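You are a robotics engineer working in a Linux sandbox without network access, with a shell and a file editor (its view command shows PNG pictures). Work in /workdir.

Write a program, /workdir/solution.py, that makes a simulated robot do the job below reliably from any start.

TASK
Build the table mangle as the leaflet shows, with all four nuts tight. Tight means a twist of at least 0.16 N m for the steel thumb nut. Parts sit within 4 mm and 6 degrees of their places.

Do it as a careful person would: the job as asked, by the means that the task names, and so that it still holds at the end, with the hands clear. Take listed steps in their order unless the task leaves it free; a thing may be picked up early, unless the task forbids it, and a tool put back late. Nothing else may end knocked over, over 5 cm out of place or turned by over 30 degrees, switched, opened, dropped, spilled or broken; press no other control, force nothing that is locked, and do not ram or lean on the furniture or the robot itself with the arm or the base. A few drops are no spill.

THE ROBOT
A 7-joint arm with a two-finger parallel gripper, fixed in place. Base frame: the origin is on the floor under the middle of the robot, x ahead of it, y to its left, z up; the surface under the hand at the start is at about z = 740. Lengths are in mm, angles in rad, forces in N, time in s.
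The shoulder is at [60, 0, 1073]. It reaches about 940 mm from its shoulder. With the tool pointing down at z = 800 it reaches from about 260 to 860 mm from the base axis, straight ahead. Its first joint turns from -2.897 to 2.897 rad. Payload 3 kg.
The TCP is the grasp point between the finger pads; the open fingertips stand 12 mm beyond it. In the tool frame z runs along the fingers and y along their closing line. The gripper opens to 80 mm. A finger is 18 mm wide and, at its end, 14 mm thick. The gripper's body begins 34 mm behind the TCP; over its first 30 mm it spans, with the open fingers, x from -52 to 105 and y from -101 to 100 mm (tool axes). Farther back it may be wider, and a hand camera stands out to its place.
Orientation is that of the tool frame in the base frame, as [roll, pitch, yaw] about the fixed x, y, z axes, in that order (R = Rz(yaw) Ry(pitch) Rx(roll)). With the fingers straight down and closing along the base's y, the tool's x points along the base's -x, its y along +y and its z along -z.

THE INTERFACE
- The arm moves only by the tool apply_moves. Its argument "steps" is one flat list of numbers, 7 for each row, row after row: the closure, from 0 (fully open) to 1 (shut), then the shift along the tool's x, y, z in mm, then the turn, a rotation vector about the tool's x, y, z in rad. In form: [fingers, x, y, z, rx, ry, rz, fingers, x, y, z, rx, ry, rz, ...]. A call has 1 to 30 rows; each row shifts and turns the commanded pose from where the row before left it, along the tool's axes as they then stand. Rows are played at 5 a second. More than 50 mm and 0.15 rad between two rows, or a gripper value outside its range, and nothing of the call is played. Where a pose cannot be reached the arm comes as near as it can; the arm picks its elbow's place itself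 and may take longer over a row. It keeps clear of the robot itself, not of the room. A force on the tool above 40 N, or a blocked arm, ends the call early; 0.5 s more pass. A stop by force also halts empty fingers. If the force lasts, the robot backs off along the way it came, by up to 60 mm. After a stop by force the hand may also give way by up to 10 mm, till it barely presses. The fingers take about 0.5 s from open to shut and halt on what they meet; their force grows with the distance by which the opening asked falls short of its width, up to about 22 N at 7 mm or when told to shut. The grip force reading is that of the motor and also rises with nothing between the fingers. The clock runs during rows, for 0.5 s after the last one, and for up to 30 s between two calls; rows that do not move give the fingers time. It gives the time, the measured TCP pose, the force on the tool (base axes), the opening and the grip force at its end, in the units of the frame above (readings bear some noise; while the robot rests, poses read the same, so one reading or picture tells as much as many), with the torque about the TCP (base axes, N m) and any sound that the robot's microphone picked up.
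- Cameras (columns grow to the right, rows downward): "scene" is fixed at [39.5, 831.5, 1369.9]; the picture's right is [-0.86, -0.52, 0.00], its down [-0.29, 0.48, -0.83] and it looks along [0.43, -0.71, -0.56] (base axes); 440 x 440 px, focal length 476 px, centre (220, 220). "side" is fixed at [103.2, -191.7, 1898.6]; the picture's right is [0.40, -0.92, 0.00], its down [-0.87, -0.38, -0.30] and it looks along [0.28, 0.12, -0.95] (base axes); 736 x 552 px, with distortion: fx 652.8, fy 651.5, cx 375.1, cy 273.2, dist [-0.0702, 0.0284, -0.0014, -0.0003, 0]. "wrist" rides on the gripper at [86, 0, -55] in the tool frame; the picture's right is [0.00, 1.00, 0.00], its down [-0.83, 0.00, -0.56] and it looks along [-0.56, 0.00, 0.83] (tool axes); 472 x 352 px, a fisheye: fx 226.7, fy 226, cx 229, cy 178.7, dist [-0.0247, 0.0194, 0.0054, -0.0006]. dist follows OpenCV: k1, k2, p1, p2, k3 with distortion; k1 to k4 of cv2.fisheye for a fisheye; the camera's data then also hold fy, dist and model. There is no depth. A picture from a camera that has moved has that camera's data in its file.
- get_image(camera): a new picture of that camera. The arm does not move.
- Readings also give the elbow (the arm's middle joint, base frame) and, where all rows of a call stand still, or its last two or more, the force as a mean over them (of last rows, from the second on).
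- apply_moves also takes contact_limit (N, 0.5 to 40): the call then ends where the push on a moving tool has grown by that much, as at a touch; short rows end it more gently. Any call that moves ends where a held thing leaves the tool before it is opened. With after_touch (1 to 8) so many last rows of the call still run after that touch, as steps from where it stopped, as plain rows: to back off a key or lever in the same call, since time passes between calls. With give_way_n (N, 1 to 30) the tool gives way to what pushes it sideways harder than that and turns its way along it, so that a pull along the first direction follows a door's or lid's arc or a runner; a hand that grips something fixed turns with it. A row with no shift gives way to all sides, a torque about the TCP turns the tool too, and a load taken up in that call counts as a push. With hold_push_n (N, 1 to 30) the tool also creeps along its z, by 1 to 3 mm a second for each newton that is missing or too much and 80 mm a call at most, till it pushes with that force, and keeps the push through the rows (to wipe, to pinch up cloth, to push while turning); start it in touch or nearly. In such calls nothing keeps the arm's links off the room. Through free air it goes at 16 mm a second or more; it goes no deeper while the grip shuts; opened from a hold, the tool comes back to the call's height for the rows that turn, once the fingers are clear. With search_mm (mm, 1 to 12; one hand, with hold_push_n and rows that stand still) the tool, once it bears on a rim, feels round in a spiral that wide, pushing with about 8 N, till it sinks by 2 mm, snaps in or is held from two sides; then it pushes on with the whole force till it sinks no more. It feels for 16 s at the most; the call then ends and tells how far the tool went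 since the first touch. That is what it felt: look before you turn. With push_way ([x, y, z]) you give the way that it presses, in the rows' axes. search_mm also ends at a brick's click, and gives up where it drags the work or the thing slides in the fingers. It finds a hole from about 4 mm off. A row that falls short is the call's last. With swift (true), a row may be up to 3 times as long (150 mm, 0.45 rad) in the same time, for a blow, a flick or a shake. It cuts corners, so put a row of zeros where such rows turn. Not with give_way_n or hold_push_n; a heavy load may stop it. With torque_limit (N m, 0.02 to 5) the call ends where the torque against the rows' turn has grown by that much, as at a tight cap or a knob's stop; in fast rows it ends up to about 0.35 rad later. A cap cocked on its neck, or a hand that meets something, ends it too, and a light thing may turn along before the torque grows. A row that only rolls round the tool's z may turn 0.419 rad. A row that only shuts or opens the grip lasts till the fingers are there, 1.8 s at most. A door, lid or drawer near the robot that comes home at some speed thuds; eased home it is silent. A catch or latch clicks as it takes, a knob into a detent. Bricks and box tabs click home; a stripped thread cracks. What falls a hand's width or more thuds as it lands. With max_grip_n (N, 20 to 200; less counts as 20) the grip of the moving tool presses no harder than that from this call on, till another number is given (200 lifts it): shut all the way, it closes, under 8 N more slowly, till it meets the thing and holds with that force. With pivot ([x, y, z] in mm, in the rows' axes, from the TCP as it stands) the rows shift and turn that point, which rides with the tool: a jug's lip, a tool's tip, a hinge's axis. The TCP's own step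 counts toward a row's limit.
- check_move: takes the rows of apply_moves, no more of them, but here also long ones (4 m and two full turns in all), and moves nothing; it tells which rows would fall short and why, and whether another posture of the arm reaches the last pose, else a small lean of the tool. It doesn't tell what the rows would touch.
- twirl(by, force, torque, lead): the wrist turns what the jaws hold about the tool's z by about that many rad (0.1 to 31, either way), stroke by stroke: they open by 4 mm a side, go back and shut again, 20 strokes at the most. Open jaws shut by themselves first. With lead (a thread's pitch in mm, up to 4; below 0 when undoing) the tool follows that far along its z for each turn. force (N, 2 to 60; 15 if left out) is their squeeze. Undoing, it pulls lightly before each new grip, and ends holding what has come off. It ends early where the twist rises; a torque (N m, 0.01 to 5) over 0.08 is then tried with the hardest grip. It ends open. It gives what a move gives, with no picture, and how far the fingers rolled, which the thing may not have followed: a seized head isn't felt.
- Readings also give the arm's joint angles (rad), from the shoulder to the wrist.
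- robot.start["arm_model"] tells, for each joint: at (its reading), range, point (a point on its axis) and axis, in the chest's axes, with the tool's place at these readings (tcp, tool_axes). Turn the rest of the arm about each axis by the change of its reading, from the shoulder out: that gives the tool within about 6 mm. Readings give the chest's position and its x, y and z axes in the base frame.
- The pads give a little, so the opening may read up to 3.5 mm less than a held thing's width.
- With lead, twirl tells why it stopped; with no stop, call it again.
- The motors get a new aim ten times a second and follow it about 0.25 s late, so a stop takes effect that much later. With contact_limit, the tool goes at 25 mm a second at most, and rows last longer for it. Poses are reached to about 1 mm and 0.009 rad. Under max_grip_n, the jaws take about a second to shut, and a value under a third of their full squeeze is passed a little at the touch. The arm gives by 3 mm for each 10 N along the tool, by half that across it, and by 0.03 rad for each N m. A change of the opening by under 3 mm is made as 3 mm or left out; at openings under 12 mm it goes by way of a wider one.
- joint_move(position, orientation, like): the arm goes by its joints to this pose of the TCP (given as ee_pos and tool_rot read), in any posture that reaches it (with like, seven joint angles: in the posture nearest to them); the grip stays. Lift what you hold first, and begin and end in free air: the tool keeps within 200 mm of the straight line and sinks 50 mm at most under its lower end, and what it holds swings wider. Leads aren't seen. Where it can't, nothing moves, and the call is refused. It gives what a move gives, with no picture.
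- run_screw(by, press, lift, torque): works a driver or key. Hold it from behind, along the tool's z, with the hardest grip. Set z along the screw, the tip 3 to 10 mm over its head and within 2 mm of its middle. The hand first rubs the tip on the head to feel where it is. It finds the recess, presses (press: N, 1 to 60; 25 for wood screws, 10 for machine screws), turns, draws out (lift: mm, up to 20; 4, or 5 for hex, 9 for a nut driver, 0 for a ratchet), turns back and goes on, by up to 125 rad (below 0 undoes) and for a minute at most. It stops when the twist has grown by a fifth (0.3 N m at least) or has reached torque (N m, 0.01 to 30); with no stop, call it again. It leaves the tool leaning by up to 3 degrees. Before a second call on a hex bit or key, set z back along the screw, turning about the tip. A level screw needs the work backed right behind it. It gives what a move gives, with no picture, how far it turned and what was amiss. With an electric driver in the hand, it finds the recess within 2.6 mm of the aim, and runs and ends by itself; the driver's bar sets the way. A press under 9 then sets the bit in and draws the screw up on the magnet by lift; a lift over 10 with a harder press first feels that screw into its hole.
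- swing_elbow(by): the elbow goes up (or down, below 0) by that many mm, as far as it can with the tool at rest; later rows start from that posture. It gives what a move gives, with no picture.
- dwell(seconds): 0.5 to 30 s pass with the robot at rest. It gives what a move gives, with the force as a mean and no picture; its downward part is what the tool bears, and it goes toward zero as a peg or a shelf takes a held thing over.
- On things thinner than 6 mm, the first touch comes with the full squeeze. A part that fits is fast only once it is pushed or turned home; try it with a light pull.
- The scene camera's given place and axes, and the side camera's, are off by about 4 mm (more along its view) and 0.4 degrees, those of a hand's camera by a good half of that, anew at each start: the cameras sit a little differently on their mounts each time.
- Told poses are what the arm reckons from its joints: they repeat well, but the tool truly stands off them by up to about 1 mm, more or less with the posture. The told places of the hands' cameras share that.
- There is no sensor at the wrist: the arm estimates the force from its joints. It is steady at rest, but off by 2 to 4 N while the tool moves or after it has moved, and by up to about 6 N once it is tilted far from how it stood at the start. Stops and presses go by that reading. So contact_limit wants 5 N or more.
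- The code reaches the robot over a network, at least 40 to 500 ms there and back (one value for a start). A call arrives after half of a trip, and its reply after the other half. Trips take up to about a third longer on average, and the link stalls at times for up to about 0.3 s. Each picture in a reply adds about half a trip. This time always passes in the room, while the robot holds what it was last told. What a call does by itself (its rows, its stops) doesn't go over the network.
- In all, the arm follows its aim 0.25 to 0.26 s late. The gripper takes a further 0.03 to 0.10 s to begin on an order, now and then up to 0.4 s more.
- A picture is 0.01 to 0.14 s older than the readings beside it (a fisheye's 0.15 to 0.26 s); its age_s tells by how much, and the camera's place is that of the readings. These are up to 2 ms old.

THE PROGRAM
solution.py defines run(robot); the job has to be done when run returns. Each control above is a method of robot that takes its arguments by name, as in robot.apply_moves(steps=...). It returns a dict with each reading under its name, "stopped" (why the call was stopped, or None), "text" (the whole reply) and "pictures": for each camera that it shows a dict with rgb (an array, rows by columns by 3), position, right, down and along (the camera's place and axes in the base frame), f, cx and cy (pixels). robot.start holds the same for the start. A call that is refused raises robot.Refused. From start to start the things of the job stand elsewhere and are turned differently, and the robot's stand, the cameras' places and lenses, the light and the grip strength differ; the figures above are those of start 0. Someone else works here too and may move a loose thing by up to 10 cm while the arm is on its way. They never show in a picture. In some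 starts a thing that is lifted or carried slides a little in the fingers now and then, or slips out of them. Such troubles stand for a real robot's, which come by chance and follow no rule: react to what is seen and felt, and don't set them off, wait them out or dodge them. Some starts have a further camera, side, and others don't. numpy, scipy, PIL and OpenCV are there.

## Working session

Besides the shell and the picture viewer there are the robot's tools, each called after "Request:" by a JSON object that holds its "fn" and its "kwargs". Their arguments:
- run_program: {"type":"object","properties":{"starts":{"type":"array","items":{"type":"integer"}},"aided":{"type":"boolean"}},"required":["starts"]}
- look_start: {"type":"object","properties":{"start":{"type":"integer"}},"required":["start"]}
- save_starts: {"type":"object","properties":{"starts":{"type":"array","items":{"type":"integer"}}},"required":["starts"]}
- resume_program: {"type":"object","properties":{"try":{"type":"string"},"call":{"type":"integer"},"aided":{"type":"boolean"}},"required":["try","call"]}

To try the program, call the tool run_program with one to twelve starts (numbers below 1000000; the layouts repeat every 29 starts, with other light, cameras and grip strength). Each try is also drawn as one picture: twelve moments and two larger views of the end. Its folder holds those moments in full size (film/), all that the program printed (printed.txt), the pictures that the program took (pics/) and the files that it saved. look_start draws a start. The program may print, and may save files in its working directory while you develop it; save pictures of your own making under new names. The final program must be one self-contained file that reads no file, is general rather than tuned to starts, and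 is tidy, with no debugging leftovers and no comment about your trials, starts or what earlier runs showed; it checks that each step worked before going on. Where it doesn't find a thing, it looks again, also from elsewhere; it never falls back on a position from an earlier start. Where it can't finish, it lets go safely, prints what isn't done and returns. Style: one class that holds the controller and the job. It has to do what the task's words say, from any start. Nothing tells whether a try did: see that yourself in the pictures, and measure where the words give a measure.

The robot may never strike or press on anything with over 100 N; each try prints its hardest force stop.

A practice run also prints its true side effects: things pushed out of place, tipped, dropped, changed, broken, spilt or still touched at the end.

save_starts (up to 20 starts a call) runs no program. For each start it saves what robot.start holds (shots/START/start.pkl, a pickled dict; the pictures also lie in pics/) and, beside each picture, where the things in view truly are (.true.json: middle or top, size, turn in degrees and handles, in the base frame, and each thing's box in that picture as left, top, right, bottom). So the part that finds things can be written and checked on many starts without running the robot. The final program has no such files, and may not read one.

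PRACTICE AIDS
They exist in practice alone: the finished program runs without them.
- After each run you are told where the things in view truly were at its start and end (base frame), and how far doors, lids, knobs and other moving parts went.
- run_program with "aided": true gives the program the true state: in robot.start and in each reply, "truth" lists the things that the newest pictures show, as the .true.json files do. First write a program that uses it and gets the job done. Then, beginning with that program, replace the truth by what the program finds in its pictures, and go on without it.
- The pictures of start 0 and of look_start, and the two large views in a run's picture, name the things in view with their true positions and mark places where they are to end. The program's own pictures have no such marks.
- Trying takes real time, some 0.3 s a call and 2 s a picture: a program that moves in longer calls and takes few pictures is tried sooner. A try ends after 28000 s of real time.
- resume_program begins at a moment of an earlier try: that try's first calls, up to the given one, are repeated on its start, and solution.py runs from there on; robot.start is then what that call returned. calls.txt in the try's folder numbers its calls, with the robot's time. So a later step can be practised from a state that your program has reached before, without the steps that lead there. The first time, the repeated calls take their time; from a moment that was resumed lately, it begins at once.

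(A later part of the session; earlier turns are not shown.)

```bash
cd /workdir; cat dev/src/d_detect.py
```

```text
# ---------------------------------------------------------------- finding things

REAL = 0.8  # the least merit of a part that counts as seen


def tints(rgb):
    """Red and blue against green, and the brightness, all as logarithms."""
    r, g, b = np.moveaxis(np.log(rgb + 6), -1, 0)
    return np.stack([r - g, b - g, g], -1)


def is_green(view):
    red, blue, _ = np.moveaxis(tints(view.rgb), -1, 0)
    return (red + blue < -0.42) & (red < -0.2) & (blue < -0.08)


def search_patch(views, masks, size, lay, seeds):
    """Finds a rectangle that the masks show. It is laid by `lay` at an (x, y, heading) near one of the seeds."""
    grid = np.array(list(itertools.product(np.linspace(-1, 1, 9), repeat=2)))
    inner, border = grid * (np.array(size) / 2 - 8), grid[np.abs(grid).max(1) == 1] * (np.array(size) / 2 + 12)
    points = moved(lay, np.pad(np.r_[inner, border], ((0, 0), (0, 1))))
    sign = np.r_[np.full(len(inner), 1 / len(inner)), np.full(len(border), -0.7 / len(border))]
    draws = np.random.default_rng(0)
    for width in (40, 20, 10, 5, 2):
        world = points @ np.swapaxes(rot(np.outer(seeds[:, 2], Z)), 1, 2) + (seeds * (1, 1, 0))[:, None]
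        pixels = [project(view, world) for view in views]
        merit = sum(sample(mask.astype(np.float32), p) * in_frame(view, p) for view, mask, p in zip(views, masks, pixels)) @ sign
        best = seeds[np.argsort(-merit)[:12]]
        seeds = np.r_[best, np.repeat(best, 40, 0) + draws.normal(0, width, (40 * len(best), 3)) * (1, 1, 0.005)]
    return pose((*best[0, :2], TABLE), rot(Z * best[0, 2])), merit.max()


def find_base(views):
    """Roughly where the green base stands, its pegs toward the robot, or None."""
    masks, draws = [is_green(view) for view in views], np.random.default_rng(0)
    points = np.concatenate([on_level(view, np.argwhere(mask)[:, ::-1], TABLE + PLATE) for view, mask in zip(views, masks)])
    points = points[np.abs(np.linalg.norm((points - SHOULDER)[:, :2], axis=1) - 550) < 350]
    if len(points) < 100:
        return None
    seeds = np.c_[draws.choice(points, 2000)[:, :2], draws.uniform(0, np.pi, 2000)]
    T, merit = search_patch(views, masks, (124, 300), pose((0, 0, TABLE + PLATE)), seeds)
    T = T @ HALF_TURNS[int(T[:3, 0] @ (T[:3, 3] - SHOULDER) < 0)]
    return T @ pose((14, 0, 0)) if merit > 0.4 else None


def find_leaflet(views, base):
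    """The pose of the leaflet, which stands behind the base, or None."""
    draws = np.random.default_rng(0)
    points = moved(base, draws.uniform((80, -400, 0), (400, 400, 0), (1500, 3)))
    seeds = np.c_[points[:, :2], heading(base) + draws.uniform(-0.6, 0.6, 1500)]
    lay = pose((0, 0, TABLE), LEAFLET_LEAN) @ pose((LEAFLET[0] / 2, 0, 0))
    T, _ = search_patch(views, [view.colours["paper"] for view in views], LEAFLET, lay, seeds)
    result = fit(SHAPES["leaflet"], T, views, (10, 10, 0, 0, 0, 0.03), search=12)
    return result if result.score > 0.4 else None


def covered(view, solids, grow):
    """The pixels whose rays meet any of the solids."""
    height, width = view.rgb.shape[:2]
    eye, ways = view.pose[:3, 3], view.fan @ view.pose[:3, :3].T
    distance = np.linalg.norm(solids.centre - eye, axis=1)
    cone = np.arcsin(np.minimum((np.linalg.norm(solids.half, axis=1) + 2 * grow) / distance, 1))
    mask = (ways @ unit(solids.centre - eye).T > np.where(cone < 1.5, np.cos(cone), -1)).any(2)
    mask[mask] = hidden(solids, eye, eye + 2000 * ways[mask], grow)
    return cv2.resize(mask.astype(np.uint8), (width, height), interpolation=cv2.INTER_NEAREST) > 0


def sort_colours(view, base):
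    """Adds to the view a mask for each colour, judged against the table top round each pixel."""
    height, width = view.rgb.shape[:2]
    grid = np.stack(np.meshgrid(np.arange(width), np.arange(height)), -1)
    view.fan = rays(view, grid[::2, ::2] + 0.5) @ view.pose[:3, :3]
    view.open = in_frame(view, grid, 1) & (view.hand is None or ~covered(view, view.hand, 1.5))
    ground = moved(inv(base), on_level(view, grid, TABLE))
    tint = tints(view.rgb)
    greyish = view.open & (np.abs(tint[..., :2] - (-0.1, 0.02)) < (0.16, 0.17)).all(2) & (tint[..., 2] > 4)
    near = greyish & (np.abs(ground[..., :2]) < (230, 600)).all(2)
    usual = np.median(tint[near if near.sum() > 500 else view.open], 0)
    table = usual
    for size in (20, 8):
        like = (view.open & (np.abs(tint - table) < (0.06, 0.08, 0.45)).all(2)).astype(np.float32)[..., None]
        sums = cv2.GaussianBlur(np.concatenate([tint * like, like], 2)[::4, ::4], (0, 0), size / 2)
        sums = cv2.resize(sums, (width, height))
        table = (sums[..., :3] + 0.02 * table) / (sums[..., 3:] + 0.02)
    red, blue, light = np.moveaxis(tint - table, -1, 0)
    warm = red - blue
    view.colours = {name: mask & view.open for name, mask in {
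        "table": (np.abs(red) < 0.07) & (np.abs(blue) < 0.1) & (light > -0.6) & (light < 0.2),
        "red": (red > 0.45) & (blue > -0.45),
        "blue": (blue - red > 0.4) & (blue > 0.15),
        "green": (red + blue < -0.35) & (red < -0.17) & (blue < -0.08),
        "yellow": (blue < -0.34) & (red > 0.08) & (red < 0.62),
        "black": (light < -0.72) & (red > -0.13) & (red < 0.3) & (np.abs(blue) < 0.25),
        "cream": (warm > 0.15) & (blue > -0.45) & (red > 0.02) & (red < 0.3) & (light > -0.55),
        "paper": (red > 0.02) & (red < 0.3) & (blue > -0.3) & (light > 0.1),
    }.items()}
    view.colours["wood"] = view.colours["yellow"] | view.colours["cream"]
    view.colours["steel"] = view.open & ~np.any([view.colours[c] for c in ("table", "red", "blue", "green", "yellow")], 0)
    top = cv2.morphologyEx(view.colours["table"].astype(np.uint8), cv2.MORPH_OPEN, np.ones((9, 9)))
    if top.any():
        cv2.fillConvexPoly(top, cv2.convexHull(cv2.findNonZero(top)), 1)
    view.over_table, view.shades = (top > 0) | (np.abs(ground[..., :2]) < (130, 200)).all(2), {}
    return view


def solids_of(things):
    return joined([solids_at(SHAPES[thing.kind].solids, thing.pose) for thing in things])


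def evidence(view, colour, known):
    """+1 where the view shows the colour and no known thing accounts for it, -1 where it shows open ground, else 0."""
    shown, blank = view.colours[colour], ~view.open
    for thing in known:
        key = thing.kind, thing.pose.tobytes()
        if key not in view.shades:
            view.shades[key] = covered(view, solids_of([thing]), 6 if thing.kind == "leaflet" else 2)
        alike = thing.kind in ("leaflet", "crank roller") or thing.kind != "base" and colour in (
            SHAPES[thing.kind].colour, "steel", "cream", "black", "wood", "yellow")
        blank = blank | view.shades[key] & (alike | ~shown)
    return np.where(blank, 0, np.where(shown, 1, -1)).astype(np.float32)


def outline_match(shape, poses, views, images, margin=3.0):
    """For each pose: how well its outline bounds the evidence, from -2 to 1, and how many whole views that rests on."""
    total, sighted = np.zeros((2, len(poses)))
    body = shape.body @ np.swapaxes(poses[:, :3, :3], 1, 2) + poses[:, None, :3, 3]
    for view, image in zip(views, images):
        which = np.flatnonzero(np.linalg.norm((project(view, poses[:, :3, 3]) - view.centre) / view.focal, axis=1) < 1.15)
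        if not len(which):
            continue
        corners = body[which] - view.pose[:3, 3]
        sight = unit(corners.mean(1))
        right = unit(np.cross(view.pose[:3, 1], sight))
        flat = corners @ np.stack([right, np.cross(sight, right), sight], -1)
        outermost = np.argmax(flat[..., :2] / np.maximum(flat[..., 2:], 1) @ ring(12)[:, :2].T, axis=1)
        polygon = np.take_along_axis(corners, outermost[..., None], 1)
        side = np.roll(polygon, -1, 1) - polygon
        out = np.cross(side, sight[:, None])
        length = np.linalg.norm(out, axis=2)[..., None]
        points = (polygon + view.pose[:3, 3])[:, :, None] + side[:, :, None] * np.array([[0.17], [0.5], [0.83]])
        inner, outer = (project(view, points + depth * unit(out)[:, :, None]) for depth in (-margin, margin))
        inner, outer = (sample(image, p) * in_frame(view, p, 0) for p in (inner, outer))
        share = length / (3 * length.sum(1, keepdims=True) + 1e-9)
        total[which] += (share * (inner - np.maximum(outer, 0))).sum((1, 2))
        sighted[which] += (share * np.abs(inner)).sum((1, 2))
    return total / (sighted + 0.15), sighted


def laid(rest, steps):
    """A resting pose shifted and turned by each of the steps."""
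    poses = np.tile(rest, (len(steps), 1, 1))
    poses[:, :3, :3] = rot(steps[:, 3:] * Z) @ rot(steps[:, 3:] * (1, 1, 0)) @ rest[:3, :3]
    poses[:, :3, 3] += steps[:, :3]
    return poses


def ranked(shape, rest, steps, views, images, coarseness):
    """The steps in the order of how well they lay the shape on the evidence."""
    match, sighted = outline_match(shape, laid(rest, steps), views, images, 3 + coarseness * 0.55 * (shape.half[1] - 3))
    return steps[np.argsort(-match * (1 - 0.5 / (1 + sighted)))]


def guess_pose(shape, rest, views, images, spot, tumbled):
    """The pose near a spot whose outline best bounds the evidence. A tumbled part may lie higher up and aslant."""
    draws, (length, width, _) = np.random.default_rng(0), shape.half
    spread = np.array([0.2 * length + 2, 0.3 * width + 2, 8 * tumbled, 0.3 * tumbled, 0.3 * tumbled, 0.6 * width / length])
    steps = np.tile(spot + (0, 0, 12 * tumbled, 0, 0, 0), (600 if tumbled else 160, 1))
    steps[::2, 5] = draws.uniform(0, 2 * np.pi, len(steps) // 2)
    for coarseness in np.geomspace(1.2, 0.15, 9 if tumbled else 6):
        noise = draws.normal(0, coarseness, steps.shape) * spread
        noise[:, :3] = np.einsum("nij,nj->ni", rot(steps[:, 3:] * Z), noise[:, :3])
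        best = ranked(shape, rest, np.r_[steps[::10], steps + noise], views, images, min(coarseness, 1))[:8]
        steps = np.repeat(best, 30 if tumbled else 10, 0)
    return laid(rest, best)[0]


def likely_spots(shape, views, images):
    """Distinct places on the table, with headings, where the evidence suggests the shape; the likeliest first."""
    draws, seeds = np.random.default_rng(0), []
    for view, image in zip(views, images):
        fresh = cv2.erode(((image > 0) & view.over_table).astype(np.uint8), np.ones((2, 2)))
        _, labels, stats, _ = cv2.connectedComponentsWithStats(fresh)
        for label in np.flatnonzero(stats[1:, cv2.CC_STAT_AREA] >= 8) + 1:
            points = on_level(view, draws.choice(np.argwhere(labels == label), 100)[:, ::-1], shape.rests[0][2, 3])
            distance = np.median(np.linalg.norm(points - view.pose[:3, 3], axis=1))
            area = stats[label, cv2.CC_STAT_AREA] * (distance / view.focal[0]) ** 2
            if distance < 650 and area > 0.4 * shape.half[0] * shape.half[1]:
                x, y = np.linalg.eigh(np.cov(points[:, :2].T))[1][:, 1]
                turns = np.arctan2(y, x) + draws.normal(0, 1, 100) * np.resize((0.1, 2), 100)
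                slide = draws.uniform(-1, 1, 100) * (shape.half[0] - shape.half[1]) * np.resize((0.2, 0.8, 0.8), 100)
                points = np.where(np.resize((True, False, False), (100, 1)), points.mean(0), points)
                seeds += list(np.c_[points[:, :2] + slide[:, None] * np.c_[np.cos(turns), np.sin(turns)], np.zeros((100, 3)), turns])
    spots = ranked(shape, shape.rests[0], draws.permutation(seeds)[:4000], views, images, 1) if seeds else []
    while len(spots):
        yield spots[0]
        spots = spots[np.linalg.norm(spots[:, :2] - spots[0, :2], axis=1) > 0.4 * shape.half[0] + 12]


def best_views(shape, T, views, others, count=4):
    """The views that show most of a shape, and show it largest."""
    worth = [visible_edges(shape, T, view, others).weight.sum() / np.linalg.norm(view.pose[:3, 3] - T[:3, 3]) for view in views]
    return [views[i] for i in np.argsort(worth)[::-1][:count] if worth[i] > 0]


def refine(kind, T, views, known, tumbled=False):
    """Fits a loose part's edges near T. The result's merit is near 1 for a real part and lower for a false one."""
    shape, others = SHAPES[kind], solids_of(known)
    lean = 0.06 if tumbled else 0.01 * (shape.form == "roller")
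    spread = (3, 3, 2 if lean else 0.5, lean, lean, 2.5 / shape.half[0])
    result = fit(shape, T, best_views(shape, T, views, others), spread, others=others, search=5)
    match = outline_match(shape, result.pose[None], views, [evidence(view, shape.colour, known) for view in views])[0][0]
    buried = inside(solids_of([thing for thing in known if thing.kind != "drip pan"]), result.pose[None, :3, 3])[0]
    result.merit = result.score * result.count / (result.count + 15) + 0.5 * match - buried
    result.tumbled = tumbled
    return result


def identify(kind, spot, views, known, images, tumbled):
    """The best fit of a part near a spot among the ways it may lie, or None. A tie goes to the upright one."""
    shape, fits = SHAPES[kind], []
    for rest in shape.rests:
        T = guess_pose(shape, rest, views, images, spot, tumbled)
        two_ways = kind == "crank roller" or not shape.either_way_up and abs(rest[2, 1]) > 0.9
        if outline_match(shape, T[None], views, images)[0][0] > 0.3:
            fits += [refine(kind, pose(T[:3, 3], rot(Z * turn) @ T[:3, :3]), views, known, tumbled)
                     for turn in (0, np.pi)[:1 + two_ways]]
    return max(fits, key=lambda result: result.merit + 0.08 * (result.pose[2, 2] > 0.9), default=None)


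def find_part(kind, views, known, tumbled=False):
    """The likeliest part of this kind that the views show besides the known things, or None."""
    images = [evidence(view, SHAPES[kind].colour, known) for view in views]
    best = Record(merit=REAL, pose=None)
    for spot in itertools.islice(likely_spots(SHAPES[kind], views, images), 6):
        result = identify(kind, spot, views, known, images, tumbled)
        if result is not None and result.merit > best.merit:
            best = result
        if best.merit > REAL + 0.25:
            break
    return None if best.pose is None else best
```

```bash
cd /workdir; cat dev/src/e_arm.py dev/src/f_grips.py
```

```text
# ---------------------------------------------------------------- the arm's reach

SHOULDER = np.array([60.0, 0.0, 1073.0])
UPPER_ARM, FOREARM, FOREARM_KINK = 326.6, 392.8, 12.1 * DEG
WRIST_BACK, WRIST_SIDE = 207.0, 88.0
STRETCH, ROLL = (218.0, 714.0), (-3.60, 2.03)
CAMERA = np.array([86.0, 0, -55])
FOREARM_SOLIDS = bundle([box((-380, 50), (-70, 70), (-55, 55))])


def posture(poses):
    """For tool poses: the distance from shoulder to wrist, about where the last joint stands, and the forearm's pose."""
    poses = np.asarray(poses).reshape(-1, 4, 4)
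    along, back = poses[:, :3, 2], poses[:, :3, 3] - WRIST_BACK * poses[:, :3, 2] - SHOULDER
    outward = unit(back * (1, 1, 0))

    def square(v):
        return v - (v * along).sum(1, keepdims=True) * along

    side = unit(square(outward))
    for _ in range(3):
        wrist = back - WRIST_SIDE * side
        stretch = np.linalg.norm(wrist, axis=1)
        bend = np.arccos(np.clip((FOREARM ** 2 + stretch ** 2 - UPPER_ARM ** 2) / (2 * FOREARM * stretch), -1, 1))
        slope = (np.arcsin(wrist[:, 2] / stretch) - bend - FOREARM_KINK)[:, None]
        forearm = unit(wrist * (1, 1, 0)) * np.cos(slope) + Z * np.sin(slope)
        side = unit(square(forearm) * np.sign((forearm * side).sum(1, keepdims=True)) + 0.2 * square(outward))
    roll = np.arctan2((side * poses[:, :3, 1]).sum(1), -(side * poses[:, :3, 0]).sum(1))
    frames, level = np.tile(np.eye(4), (len(poses), 1, 1)), unit(np.cross(Z, wrist))
    frames[:, :3] = np.stack([forearm, level, np.cross(forearm, level), wrist + SHOULDER], -1)
    return stretch, wrap(roll - np.mean(ROLL)) + np.mean(ROLL), frames


def spare_reach(poses):
    """How far, roughly in mm, each pose lies inside the arm's reach; below 0 it is out of reach."""
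    stretch, roll, _ = posture(poses)
    return np.min([stretch - STRETCH[0], STRETCH[1] - stretch, 200 * (roll - ROLL[0]), 200 * (ROLL[1] - roll)], axis=0)


def headroom(solids, poses):
    """For each pose, the height of the solids' lowest point over the table."""
    up = poses[:, 2, :3]
    depth = np.abs(np.einsum("pj,sjk->psk", up, solids.R) * solids.half)
    depth = np.where(solids.round, np.hypot(depth[..., 0], depth[..., 1]), depth[..., 0] + depth[..., 1]) + depth[..., 2]
    return np.min(up @ solids.centre.T - depth, 1) + poses[:, 2, 3] - TABLE


def room_at(poses, mover, obstacles):
    """For each tool pose, the least room that the mover and the forearm have."""
    forearm = posture(poses)[2]
    return np.min([clearance(mover, poses, obstacles), clearance(FOREARM_SOLIDS, forearm, obstacles),
                   headroom(FOREARM_SOLIDS, forearm)], axis=0)


def to_polar(T):
    """Bearing and radius from the shoulder, height, the tool's spin from the bearing, and its lean."""
    x, y, _ = T[:3, 3] - SHOULDER
    bearing = np.arctan2(y, x)
    lean = unit(np.cross(-Z, T[:3, 2])) * np.arccos(np.clip(-T[2, 2], -1, 1))
    middle = np.pi - posture(T)[1][0]
    spin = wrap(heading(rot(-lean) @ T[:3, :3]) - bearing - middle) + middle
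    return np.r_[bearing, np.hypot(x, y), T[2, 3], spin, (rot(-Z * bearing) @ lean)[:2]]


def from_polar(values):
    values = np.atleast_2d(values)
    bearing, radius, z, spin = values.T[:4]
    poses = np.tile(np.eye(4), (len(values), 1, 1))
    poses[:, :3, :3] = rot(np.outer(bearing, Z)) @ rot(np.c_[values[:, 4:], 0 * z]) @ pointing_down(spin[:, None])
    poses[:, :3, 3] = np.c_[SHOULDER[0] + radius * np.cos(bearing), radius * np.sin(bearing), z]
    return poses


def line(start, goal, stride, turn=0.12):
    """Evenly spaced poses from just after the start to the goal."""
    distance, angle = gap_between(start, goal)
    count = int(max(1, np.ceil(distance / stride), np.ceil(angle / turn)))
    spin = rotvec(start[:3, :3].T @ goal[:3, :3])
    return [pose(start[:3, 3] + s * (goal[:3, 3] - start[:3, 3]), start[:3, :3] @ rot(s * spin))
            for s in np.arange(1, count + 1) / count]


def cheapest_path(cost, lengths, start, goal):
    """The cheapest way between two cells of a grid of costs whose cells have these lengths, or None."""
    index = np.arange(cost.size).reshape(cost.shape)
    froms, tos, weights = [], [], []
    for step in itertools.product((0, 1), (-1, 0, 1), (-1, 0, 1)):
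        here = tuple(slice(max(0, -d), n - max(0, d)) for d, n in zip(step, cost.shape))
        there = tuple(slice(max(0, d), n - max(0, -d)) for d, n in zip(step, cost.shape))
        weight = (cost[here] + cost[there]) * (np.linalg.norm(np.multiply(step, lengths)) + 1e-6)
        open_ = np.isfinite(weight)
        froms.append(index[here][open_])
        tos.append(index[there][open_])
        weights.append(weight[open_])
    graph = csr_matrix((np.concatenate(weights), (np.concatenate(froms), np.concatenate(tos))), (cost.size,) * 2)
    before = csgraph.dijkstra(graph, indices=index[start], return_predecessors=True)[1]
    path = [index[goal]]
    while path[-1] != index[start]:
        if before[path[-1]] < 0:
            return None
        path.append(before[path[-1]])
    return path[::-1]


def plan_route(start, goal, mover, obstacles, laden):
    """Poses that take the tool round the obstacles. A laden hand stays low, so that a slip would do little harm."""
    a, b = to_polar(start), to_polar(goal)
    b[0] = a[0] + wrap(b[0] - a[0])
    change = b - a
    across = np.hypot(change[0] * max(a[1], b[1]), change[1])
    count = int(max(across / 25, abs(change[2]) / 25, abs(change[3]) / 0.13, np.linalg.norm(change[4:]) / 0.1)) + 1
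    rises, swerves = np.arange(-16, 22) * 15.0, np.arange(-4, 5) * 25.0
    ends = (0, 16, 4), (count, 16, 4)
    share = np.linspace(0, 1, count + 1)[:, None]
    for turning in (share, np.minimum(2 * share, 1), np.maximum(2 * share - 1, 0)):
        grid = np.zeros((count + 1, len(rises), len(swerves), 6))
        grid += np.c_[a[:3] + share * change[:3], a[3:] + turning * change[3:]][:, None, None]
        grid[..., 2] += rises[:, None]
        grid[..., 1] += swerves
        cells = grid.reshape(-1, 6)
        poses = from_polar(cells)
        spare = spare_reach(poses)
        room = np.full(len(poses), -1.0)
        lowest = headroom(mover, poses)
        usable = (spare >= min(0, *spare_reach([start, goal])) - 0.1) & (lowest > -3) & (cells[:, 2] < max(1080, a[2], b[2]) + 1)
        room[usable] = room_at(poses[usable], mover, obstacles)
        cost = (1 + 0.4 * (30 - room) + 0.5 * np.maximum(0, (30 if laden else 60) - lowest) + 0.2 * np.maximum(0, 15 - spare)
                + np.maximum(lowest, 0) / (40 if laden else 600)).reshape(grid.shape[:3])
        room, usable = room.reshape(cost.shape), usable.reshape(cost.shape)
        allowed = usable & (room >= 12)
        for i, level, middle in ends:
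            allowed[i, level:, middle] |= usable[i, level:, middle] & (room[i, level:, middle] >= room[i, level, middle] - 0.5)
        path = cheapest_path(np.where(allowed, cost, np.inf), (max(across / count, 10), 15, 25), *ends)
        if path is not None:
            points = cells[path]
            points[1:-1] = (points[:-2] + 2 * points[1:-1] + points[2:]) / 4
            return list(from_polar(points[1:]))
    return None


def paced(start, poses, stride, turn=0.14):
    """The way through the poses, cut into rows of about the given stride and turn."""
    fine = [start]
    for T in poses:
        fine += line(fine[-1], T, stride / 4, turn / 4)
    rows = [start]
    for T, following in zip(fine[1:], fine[2:]):
        distance, angle = gap_between(rows[-1], following)
        if distance > stride or angle > turn:
            rows.append(T)
    return rows[1:] + [fine[-1]]


def vantages(point, distance, obstacles, spin=np.pi):
    """Tool poses from which the hand's camera has the point in mid view; steep looks with a spin near this one first."""
    x, y, _ = point - SHOULDER
    leans = np.array([(0, 0), (0, 15), (0, -15), (0, 30), (0, -30), (15, 0), (-15, 0)]) * DEG
    values = np.array([(np.arctan2(y, x), 0, 0, turn, *lean) for turn in np.arange(90, 361, 30) * DEG for lean in leans])
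    poses = from_polar(values)
    sight = poses[:, :3, :3] @ unit((-0.42, 0, 1))
    poses[:, :3, 3] = point - distance * sight - poses[:, :3, :3] @ CAMERA
    cost = np.arccos(-sight[:, 2]) + 0.4 * np.linalg.norm(values[:, 4:], axis=1) + 0.3 * np.abs(values[:, 3] - spin)
    good = (spare_reach(poses) > 15) & (room_at(poses, hand(80), obstacles) > 20) & (headroom(hand(80), poses) > 60)
    return [poses[i] for i in np.argsort(cost) if good[i]]


# ---------------------------------------------------------------- grips

HOVER = 60.0  # the hand comes in straight along its fingers from this far
SKIM = 1.6  # the fingertips stay this far over what a part lies on
LEANS = (0, 15, -15, 27, -27, 37, -37, 46, -46, 60, -60)
TURNED_OVER = pose(R=rot(X * np.pi))
HALF_TURNS = [pose(), pose(R=rot(Z * np.pi))]


def backed(T, by):
    return T @ pose((0, 0, -by))


def righted(shape, T, up=Z):
    """The same part at the same place, its frame chosen as upright as its symmetry allows."""
    if shape.form == "roller":
        y = unit(np.cross(up, T[:3, 0]))
        return pose(T[:3, 3], np.c_[T[:3, 0], y, np.cross(T[:3, 0], y)])
    return T @ TURNED_OVER if shape.either_way_up and T[:3, 2] @ up < 0 else T


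def building_grips(shape, T):
    """The grips with which a part lying at T can be built in."""
    if T[2, 2] < 0.97:
        return []
    turns = [(half, 0) for half in HALF_TURNS]
    if shape.form == "collar":
        turns = [(pose(R=rot(Z * angle)), 0) for angle in np.arange(0, 360, 15) * DEG]
    elif shape.form == "roller":
        turns = [(half @ pose(R=rot(X * roll * DEG)), abs(roll) / 8) for half in HALF_TURNS for roll in (0, -12, 12, -24, 24)]
    return [Record(tool=T @ turn @ pose(shape.grip, pointing_down(0)), width=2 * shape.half[1], cost=cost)
            for turn, cost in turns]


def closing_lines(shape, T):
    """The directions across which the fingers can take a part, with its widths there."""
    axes = T[:3, :3].T
    if shape.form == "roller":
        return [(rot(axes[0] * roll * DEG) @ axes[1], 2 * shape.half[1]) for roll in (0, -20, 20)]
    if shape.form == "collar":
        across = [axes.T @ out for out in ring(16)[:8]] if abs(axes[2, 2]) > 0.9 else [unit(np.cross(Z, axes[2]))]
        lines = [(way, 2 * shape.half[0]) for way in across] + [(axes[2], 2 * shape.half[2])]
    else:
        lines = [(way, 2 * half) for way, half in zip(axes, shape.half) if half < 39]
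    return [(way, width) for way, width in lines if abs(way[2]) < 0.6]


def other_grips(shape, T):
    """Grips that only serve to move a part: leaning ones, off-centre ones, shallow ones and those by the ends."""
    hull = moved(T, shape.hull) - T[:3, 3]
    floor, grips = max(0, headroom(shape.solids, T[None])[0]) * (shape.form != "roller"), []
    for (way, width), side in itertools.product(closing_lines(shape, T), SIDES):
        y = side * way
        x = unit(np.cross(Z, y))
        up, length = np.cross(y, x), np.abs(T[:3, :3].T @ x) @ shape.half
        top = 0 if shape.form == "roller" else np.max(hull @ up)
        for lean, along in itertools.product(LEANS, (0, 0.35, -0.35, 0.65, -0.65) if length > 30 else (0,)):
            tool = pose(T[:3, 3] + along * length * x + max(top - 14, 0) * up, np.c_[x, y, -up] @ rot(Y * lean * DEG))
            tips = headroom(fingers(round(width)), tool[None])[0]
            rises = [max(0, floor + SKIM - tips, SKIM - headroom(hand(80), tool[None])[0])]
            highest = T[2, 3] - TABLE + top * up[2] - 7 - tips
            if shape.form == "bar" and (abs(along) > 0.5 or width > 70) and highest > rises[0] + 4:
                rises.append(highest)
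            cost = abs(lean) / 10 + abs(along) * length / 15 + 3 * (width > 70) + 8 * abs(y[2])
            grips += [Record(tool=shifted(tool, Z * rise), width=width, cost=cost + rise / 5)
                      for rise in rises if rise <= max(highest, 0) + 1e-6]
    return grips


def approach_room(tools, opening, obstacles):
    """For each tool pose, the least room and the least spare reach on the straight way in."""
    poses = np.concatenate([backed(tools, by) for by in (2.5, 15, 30, 45, HOVER)])
    spare = spare_reach(poses).reshape(5, -1).min(0)
    return room_at(poses, hand(opening), obstacles).reshape(5, -1).min(0), spare


def usable_grips(grips, obstacles, least_room=2.5):
    """Those grips that the arm can get to, each with the opening to come in with; the best first."""
    usable = []
    for width in {grip.width for grip in grips}:
        left = [grip for grip in grips if grip.width == width]
        for gap in (7, 3.5):
            opening = round(min(width + 2 * gap, 80))
            room, spare = approach_room(np.array([grip.tool for grip in left]), opening, obstacles) if left else ([], [])
            for grip, r, s in zip(left, room, spare):
                if r >= least_room and s > 4:
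                    roll = abs(posture(grip.tool)[1][0] + 0.4)
                    cost = grip.cost + 0.6 * max(0, 9 - r) + 0.15 * max(0, 20 - s) + 0.4 * roll + (gap < 5)
                    usable.append(Record(**{**vars(grip), "cost": cost}, opening=opening))
            left = [grip for grip, r, s in zip(left, room, spare) if r < 8 and s > 4]
    return sorted(usable, key=lambda grip: grip.cost)


def turns_to_upright(shape, T):
    """How many quarter turns a part lying roughly like T is from upright."""
    up = righted(shape, T)[2, 2]
    return 0 if up > 0.75 else 1 if up > -0.75 else 2


def ways_to_lay(shape, in_hand):
    """Poses, above the origin, in which the hand can lay down a part that it holds; the best first.

    Each comes with its cost. A part that cannot be turned far enough is let go aslant, to tip the rest of the way."""
    way, options = in_hand[1, :3], []
    if shape.form == "roller":
        in_hand = righted(shape, in_hand, -Z)
        ups = [Z]
    else:
        ups = [sign * axis for axis in np.eye(3) for sign in SIDES if abs(axis @ way) < 0.3]
        if shape.form == "collar" and abs(way[2]) < 0.3:
            ups = [Z, -Z]
    for up, short in itertools.product(ups, (0, 9, -9, 18, -18)):
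        y = unit(in_hand[1, :3] - (in_hand[1, :3] @ up) * up)
        R = rot(Y * short * DEG) @ np.array([np.cross(y, up), y, up])
        T = pose((0, 0, TABLE), R)
        tool = T @ inv(in_hand)
        rest = -headroom(shape.solids, T[None])[0]
        fall = max(0, SKIM - 0.5 - headroom(hand(40), tool[None])[0] - rest)
        lean = np.arccos(np.clip(-tool[2, 2], -1, 1)) / DEG
        if fall < 7 and lean < 62 and (short == 0 or lean > 20):
            turns = turns_to_upright(shape, T)
            options.append(Record(pose=shifted(T, Z * (rest + fall)), turns=turns, cost=100 * turns + abs(short) / 3 + fall + lean / 10))
    return sorted(options, key=lambda option: option.cost)


def free_places(shape, lay, in_hand, opening, spots, obstacles, later):
    """Poses at the spots where the hand can lay a part down and, even among `later` solids, take it up again."""
    for spot in spots:
        poses = np.array([pose((*spot, 0), rot(Z * turn)) @ lay.pose for turn in np.arange(0, 360, 30) * DEG])
        poses = poses[clearance(shape.solids, poses, obstacles) >= 28]
        if len(poses):
            room, spare = approach_room(poses @ inv(in_hand), opening, obstacles)
            for i in np.argsort(np.abs(posture(poses @ inv(in_hand))[1] + 0.4)):
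                rest = pose((*spot, 0), rot(Z * heading(poses[i]))) @ shape.rests[0]
                if room[i] > 10 and spare[i] > 15 and usable_grips(building_grips(shape, rest), later, 9):
                    yield poses[i]


def seat_for(shape, seat, in_hand):
    """The part's pose on its seat, turned by its symmetry to suit the hand that holds it."""
    choices = [seat @ half for half in HALF_TURNS[:1 if shape is SHAPES["crank roller"] else 2]]
    if shape.form == "collar":
        choices = [seat @ half @ pose(R=rot(Z * heading(inv(in_hand))).T) for half in HALF_TURNS]
    return min(choices, key=lambda T: abs(posture(T @ inv(in_hand))[1][0] + 0.4))
```

```bash
cd /workdir; sed -n 1,290p dev/src/g_job.py
```

```text
# ---------------------------------------------------------------- the job

class Setback(Exception):
    """Something went wrong that a fresh look and another try may mend."""


class MangleBuilder:
    def __init__(self, robot):
        self.robot = robot
        self.read(robot.start)
        self.aim = self.tool
        self.closure = max(0.0, 1 - self.opening / 80)
        self.lens = inv(self.tool) @ camera_pose(robot.start["pictures"]["wrist"])
        self.mount = np.eye(4)
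        self.base = None
        self.fixed = []  # fixtures, and parts that are built in
        self.loose = []
        self.held = None  # its pose is in the tool's frame
        self.lost = []  # places where something went missing
        self.spots = []
        self.left = list(STEPS)

    # ------------------------------------------------------------ moving

    def read(self, reply):
        self.reply = reply
        self.tool = pose(reply["ee_pos"], Rotation.from_euler("xyz", reply["tool_rot"]).as_matrix())
        self.opening = reply["gripper_width"]

    def rows(self, poses):
        steps = [inv(last) @ T for last, T in zip([self.aim] + poses, poses)]
        return [float(value) for step in steps for value in (self.closure, *step[:3, 3], *rotvec(step[:3, :3]))]

    def play(self, poses, **options):
        """Moves through the poses. Returns False where a touch ends the move; any other stop is a setback."""
        for i in range(0, len(poses), 30):
            start, chunk = self.aim, poses[i:i + 30]
            self.read(self.robot.apply_moves(steps=self.rows(chunk), **options))
            stop = self.reply["stopped"] or ("out of reach" if any(key.startswith("out of reach") for key in self.reply) else None)
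            log('play', len(chunk), options, stop, self.tool[:3, 3], (self.tool[:3,3]-chunk[-1][:3,3]), self.opening, self.reply['wrist_force'], [l for l in self.reply['text'].split('\n') if 'heard' in l])
            self.aim = chunk[-1]
            if stop and "row's line" in stop:
                self.aim = min(line(start, chunk[-1], 0.1), key=lambda T: gap_between(T, self.tool)[0])
                return False
            if stop:
                self.aim = self.tool
                if "left the tool" in stop:
                    self.lose_hold()
                raise Setback(stop)
        return True

    def slide(self, by, pace, limit=None):
        """Shifts the tool by a vector, `pace` mm a row. With a limit it returns False at a touch of that force."""
        poses = line(self.aim, shifted(self.aim, by), pace)
        return self.play(poses + poses[-1:], **({"contact_limit": limit} if limit else {}))

    def settle(self, goal):
        """Takes the tool to a pose close by and trims off what it misses that pose by."""
        for _ in range(4):
            distance, angle = gap_between(self.tool, goal)
            if distance < 0.3 and angle < 0.003:
                break
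            poses = line(self.aim, goal @ inv(self.tool) @ self.aim, 5, 0.04)
            self.play(poses + poses[-1:])

    def open_to(self, opening):
        closure = float(np.clip(1 - opening / 80, 0, 1))
        if abs(closure - self.closure) > 0.01:
            self.closure = closure
            self.play([self.aim] * 3)

    def obstacles(self, but=None):
        return solids_of([thing for thing in self.fixed + self.loose if thing is not but])

    def mover(self):
        solids = [hand(round(self.opening))]
        return joined(solids + [solids_of([self.held])] if self.held else solids)

    def travel(self, goal):
        """Goes to a pose round all known things. Returns False, short of it, where there is no way."""
        route = plan_route(self.aim, goal, self.mover(), self.obstacles(), self.held is not None)
        if route is None:
            log('no route')
            return False
        poses = paced(self.aim, route, 28 if self.held else 42) + [goal]
        for i in range(0, len(poses), 30):
            if "would fall short" in self.robot.check_move(steps=self.rows(poses[i:i + 30])):
                log('would fall short')
                return False
            self.play(poses[i:i + 30])
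        return True

    def withdraw(self, way=None):
        """Backs the hand out, along its fingers, till it has room."""
        way = -self.aim[:3, 2] if way is None else way
        backs = np.arange(10, 150, 5.0)
        poses = np.array([shifted(self.aim, way * by) for by in backs])
        room = np.where(spare_reach(poses) > 0, clearance(self.mover(), poses, self.obstacles()), -99)
        self.slide(way * backs[np.argmax(np.minimum(room, 16))], 8)

    # ------------------------------------------------------------ seeing

    def look(self):
        picture = self.robot.get_image(camera="wrist")["pictures"]["wrist"]
        tool = camera_pose(picture) @ inv(self.lens)
        view = make_view(picture, solids_at(joined([fingers(round(self.opening)), PALM]), tool))
        view.tool, view.pose = tool, view.told @ self.mount
        return view if self.base is None else sort_colours(view, self.base)

    def look_at(self, point, distance, spin=np.pi):
        """A list of one view of the point, or an empty one where the hand cannot get to see it."""
        self.open_to(80)
        for T in vantages(point, distance, self.obstacles(), spin)[:5]:
            if self.travel(T):
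                return [self.look()]
        return []

    def over_base(self, x, y, z, direction, lean=(0, 0)):
        return self.base @ pose((x, y, z), rot(np.multiply((*lean, 0), DEG)) @ pointing_down(direction * DEG))

    def locate_base(self):
        """Finds the base, and from views all round it how the hand's camera sits on its mount."""
        views = [make_view(picture) for name, picture in self.robot.start["pictures"].items() if name in ("scene", "wrist")]
        self.fixed = [Record(kind="base", pose=pose((2000, 0, 0)))]
        for bearing in (None, 0, 0.7, -0.7, 1.4, -1.4):
            if bearing is not None and self.travel(from_polar((bearing, 480, 1075, np.pi, 0, 0))[0]):
                views.append(self.look())
            self.base = find_base(views)
            if self.base is not None and self.calibrate():
                return
        raise Setback("the base was not found")

    def calibrate(self):
        self.fixed = [Record(kind="base", pose=self.base)]
        if not self.travel(self.over_base(-20, 0, 300, 180)):
            return False
        first = self.look()
        self.base = find_base([first])
        result = self.base is not None and fit(SHAPES["base"], self.base, [first], (8, 8, 0, 0, 0, 0.03), search=10)
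        log('base', result)
        if not result or result.score < 0.35:
            return False
        self.base = self.fixed[0].pose = result.pose
        views = []
        for direction, lean in ((180, (0, 18)), (180, (0, -15)), (180, (18, 0)), (180, (-18, 0)), (110, (0, 0)), (180, (0, 0)),
                                (230, (0, 0)), (280, (0, 0)), (330, (0, 0))):
            T = self.over_base(-10, 0, 205, direction, lean)
            if spare_reach(T)[0] > 10 and self.travel(T):
                views.append(self.look())
        result = fit(SHAPES["base"], self.base, views, (3, 3, 0.5, 0, 0, 0.01), search=6, mount=self.mount)
        log('calibrated', len(views), result.score, result.pose[:3, 3], heading(result.pose) / DEG, result.mount[:3, 3], rotvec(result.mount[:3, :3]) / DEG)
        if result.score < 0.45:
            return False
        self.base, self.mount = result.pose, result.mount
        self.fixed = [Record(kind="base", pose=self.base)]
        first.pose = first.told @ self.mount
        leaflet = find_leaflet([sort_colours(view, self.base) for view in [first] + views], self.base)
        log('leaflet', leaflet and (leaflet.score, (inv(self.base) @ leaflet.pose)[:3, 3]))
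        if leaflet:
            self.fixed.append(Record(kind="leaflet", pose=leaflet.pose))
        return True

    def missing(self, kind):
        return sum(seat.kind == kind for seat in self.left) - sum(thing.kind == kind for thing in self.loose + [self.held] if thing)

    def take_stock(self, views, tumbled=False):
        """Forgets loose parts that the views show to be gone, and adds those that they show anew."""
        for thing in list(self.loose):
            shape, others = SHAPES[thing.kind], [other for other in self.fixed + self.loose if other is not thing]
            near = [view for view in views if np.linalg.norm(view.pose[:3, 3] - thing.pose[:3, 3]) < 380]
            match, sighted = outline_match(shape, thing.pose[None], near, [evidence(view, shape.colour, others) for view in near])
            if sighted[0] > 0.5 and match[0] < -0.3:
                log('gone', thing.kind, match, sighted)
                self.forget(thing)
        for kind in SHAPES:
            while self.missing(kind) > 0:
                found = [find_part(kind, views, self.fixed + self.loose, aslant) for aslant in (False, True)[:1 + tumbled]]
                best = max(filter(None, found), key=lambda result: result.merit - 0.1 * result.tumbled, default=None)
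                if best is None:
                    break
                log('found', kind, '%.2f' % best.merit, best.tumbled, best.pose[:3, 3], best.pose[2, :3])
                self.add_loose(kind, best.pose, best.tumbled)

    def add_loose(self, kind, T, tumbled=False):
        self.loose.append(Record(kind=kind, pose=righted(SHAPES[kind], T), tumbled=tumbled, tried=[], checked=False))
        if kind == "crank roller" and not tumbled and abs(T[2, 3] - TABLE - RACK_HEIGHT) < 4:
            self.fixed = [thing for thing in self.fixed if thing.kind != "rack"] + [Record(kind="rack", pose=self.loose[-1].pose)]

    def forget(self, thing):
        self.loose = [other for other in self.loose if other is not thing]
        self.lost.append(thing.pose[:3, 3])

    def survey(self, spin, distance):
        """Looks the table over, and notes where there is table to lay things on."""
        views = []
        for x, y in ((-150, 160), (-150, 460), (90, 460), (90, 160), (90, -160), (90, -460), (-150, -460), (-150, -160)):
            views += self.look_at(moved(self.base, (x, y, 0)), distance, spin)
        self.take_stock(views)
        points = np.concatenate([moved(thing.pose, SHAPES[thing.kind].hull)[:, :2] for thing in self.fixed[:1] + self.loose])
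        outline = cv2.convexHull(points.astype(np.float32))
        grid = moved(self.base, list(itertools.product(range(-210, 240, 30), range(-540, 570, 30), [0])))[:, :2]
        self.spots += [(spot, cv2.pointPolygonTest(outline, tuple(spot), True)) for spot in grid]

    def search(self, kind):
        """Looks for missing parts of this kind: where things went missing, then all over the table."""
        while self.lost and self.missing(kind):
            point, views = self.lost.pop() * (1, 1, 0) + TABLE * Z, []
            for spin in (180, 270, 90, 360):
                views += self.look_at(point, 260, spin * DEG)
                if len(views) > 1 and self.missing(kind):
                    self.take_stock(views, tumbled=True)
                if not self.missing(kind):
                    break
        for spin, distance in ((180, 300), (300, 270), (90, 270)):
            if not any(thing.kind == kind for thing in self.loose):
                self.survey(spin * DEG, distance)

    # ------------------------------------------------------------ taking and laying down

    def grips(self, thing, choices):
        """The usable ones of a loose part's grips, less those that have failed."""
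        grips = usable_grips(choices(SHAPES[thing.kind], thing.pose), self.obstacles(thing))
        return [grip for grip in grips if all(np.dot(gap_between(grip.tool, T), (1, 40)) > 4 for T in thing.tried)]

    def take(self, thing, grip):
        """Comes in over a loose part, looks at it again, grips it and lifts it."""
        shape = SHAPES[thing.kind]
        log('TAKE', thing.kind, (inv(self.base) @ thing.pose)[:3, 3], 'w', grip.width, grip.opening, 'lean %.0f' % np.degrees(np.arccos(min(1, -grip.tool[2, 2]))), 'cost %.1f' % grip.cost)
        thing.tried.append(grip.tool)
        self.open_to(grip.opening)
        if not self.travel(backed(grip.tool, HOVER)):
            raise Setback(f"no way to the {thing.kind}")
        view = self.look()
        self.take_stock([view])
        others = [other for other in self.fixed + self.loose if other is not thing]
        result = refine(thing.kind, thing.pose, [view], others, thing.tumbled)
        log('hover', '%.2f %.2f' % (result.merit, result.score), result.pose[:3, 3] - thing.pose[:3, 3])
        if result.merit < REAL - 0.1 or all(other is not thing for other in self.loose):
            self.forget(thing)
            raise Setback(f"the {thing.kind} is not where it was")
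        tool = result.pose @ inv(thing.pose) @ grip.tool
        thing.pose = result.pose
        room, spare = approach_room(tool[None], grip.opening, solids_of(others))
        if room[0] < 1 or spare[0] < 0:
            raise Setback(f"no room round the {thing.kind}")
        self.play(line(self.aim, backed(tool, 38), 8, 0.05))
        self.settle(backed(tool, 38))
        if not self.slide(tool[:3, 2] * 33, 3, 12):
            raise Setback(f"the fingers met something at the {thing.kind}")
        self.settle(backed(tool, 5))
        self.slide(tool[:3, 2] * 5, 1.5, 10)
        self.open_to(0)
        if not -0.3 * grip.width < self.opening - grip.width < 2:
            self.open_to(grip.opening)
            raise Setback(f"the grip missed the {thing.kind}")
        in_hand = inv(self.tool) @ thing.pose
        in_hand[:3, 3] -= Y * (in_hand[1, 3] - (inv(tool) @ thing.pose)[1, 3])
        self.loose = [other for other in self.loose if other is not thing]
        self.held = Record(kind=thing.kind, pose=in_hand, width=self.opening, opening=grip.opening)
        self.slide(-tool[:3, 2] * 30, 8)
        self.check_hold()

    def lose_hold(self):
        if self.held:
            self.held = None
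            self.lost.append(self.tool[:3, 3])

    def check_hold(self):
        if self.held is None or abs(self.opening - self.held.width) > 4:
            self.lose_hold()
            raise Setback("the part slipped out")

    def measure_hold(self, view):
        """Finds from a view how the held part sits in the fingers."""
        self.check_hold()
        shape = SHAPES[self.held.kind]
        turn = 0.03 if shape.half[0] > 50 else 0.06
        fits = [fit(shape, view.tool @ self.held.pose, [view], np.array((1, 0.3, 1, 0.003, turn / 2, 0.003)) * scale ** np.array((1, 0, 1, 0, 1, 0)),
                    view.tool[:3, :3], search=search) for scale, search in ((0.7, 0), (4, 16))]
        best = fits[int(fits[1].score > fits[0].score + 0.05)]
        for f in fits: log('  hold %.2f n%d' % (f.score, f.count), (inv(view.tool) @ f.pose)[:3, 3] - self.held.pose[:3, 3], rotvec((inv(view.tool) @ f.pose)[:3, :3] @ self.held.pose[:3, :3].T) / DEG)
        if best.score < 0.25:
            raise Setback(f"the {self.held.kind} sits badly in the fingers")
        self.held.pose = inv(view.tool) @ best.pose

    def solids_before(self, kind):
        """All that will stand on the table when the last part of this kind is due."""
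        last = max(i for i, seat in enumerate(STEPS) if seat.kind == kind)
```

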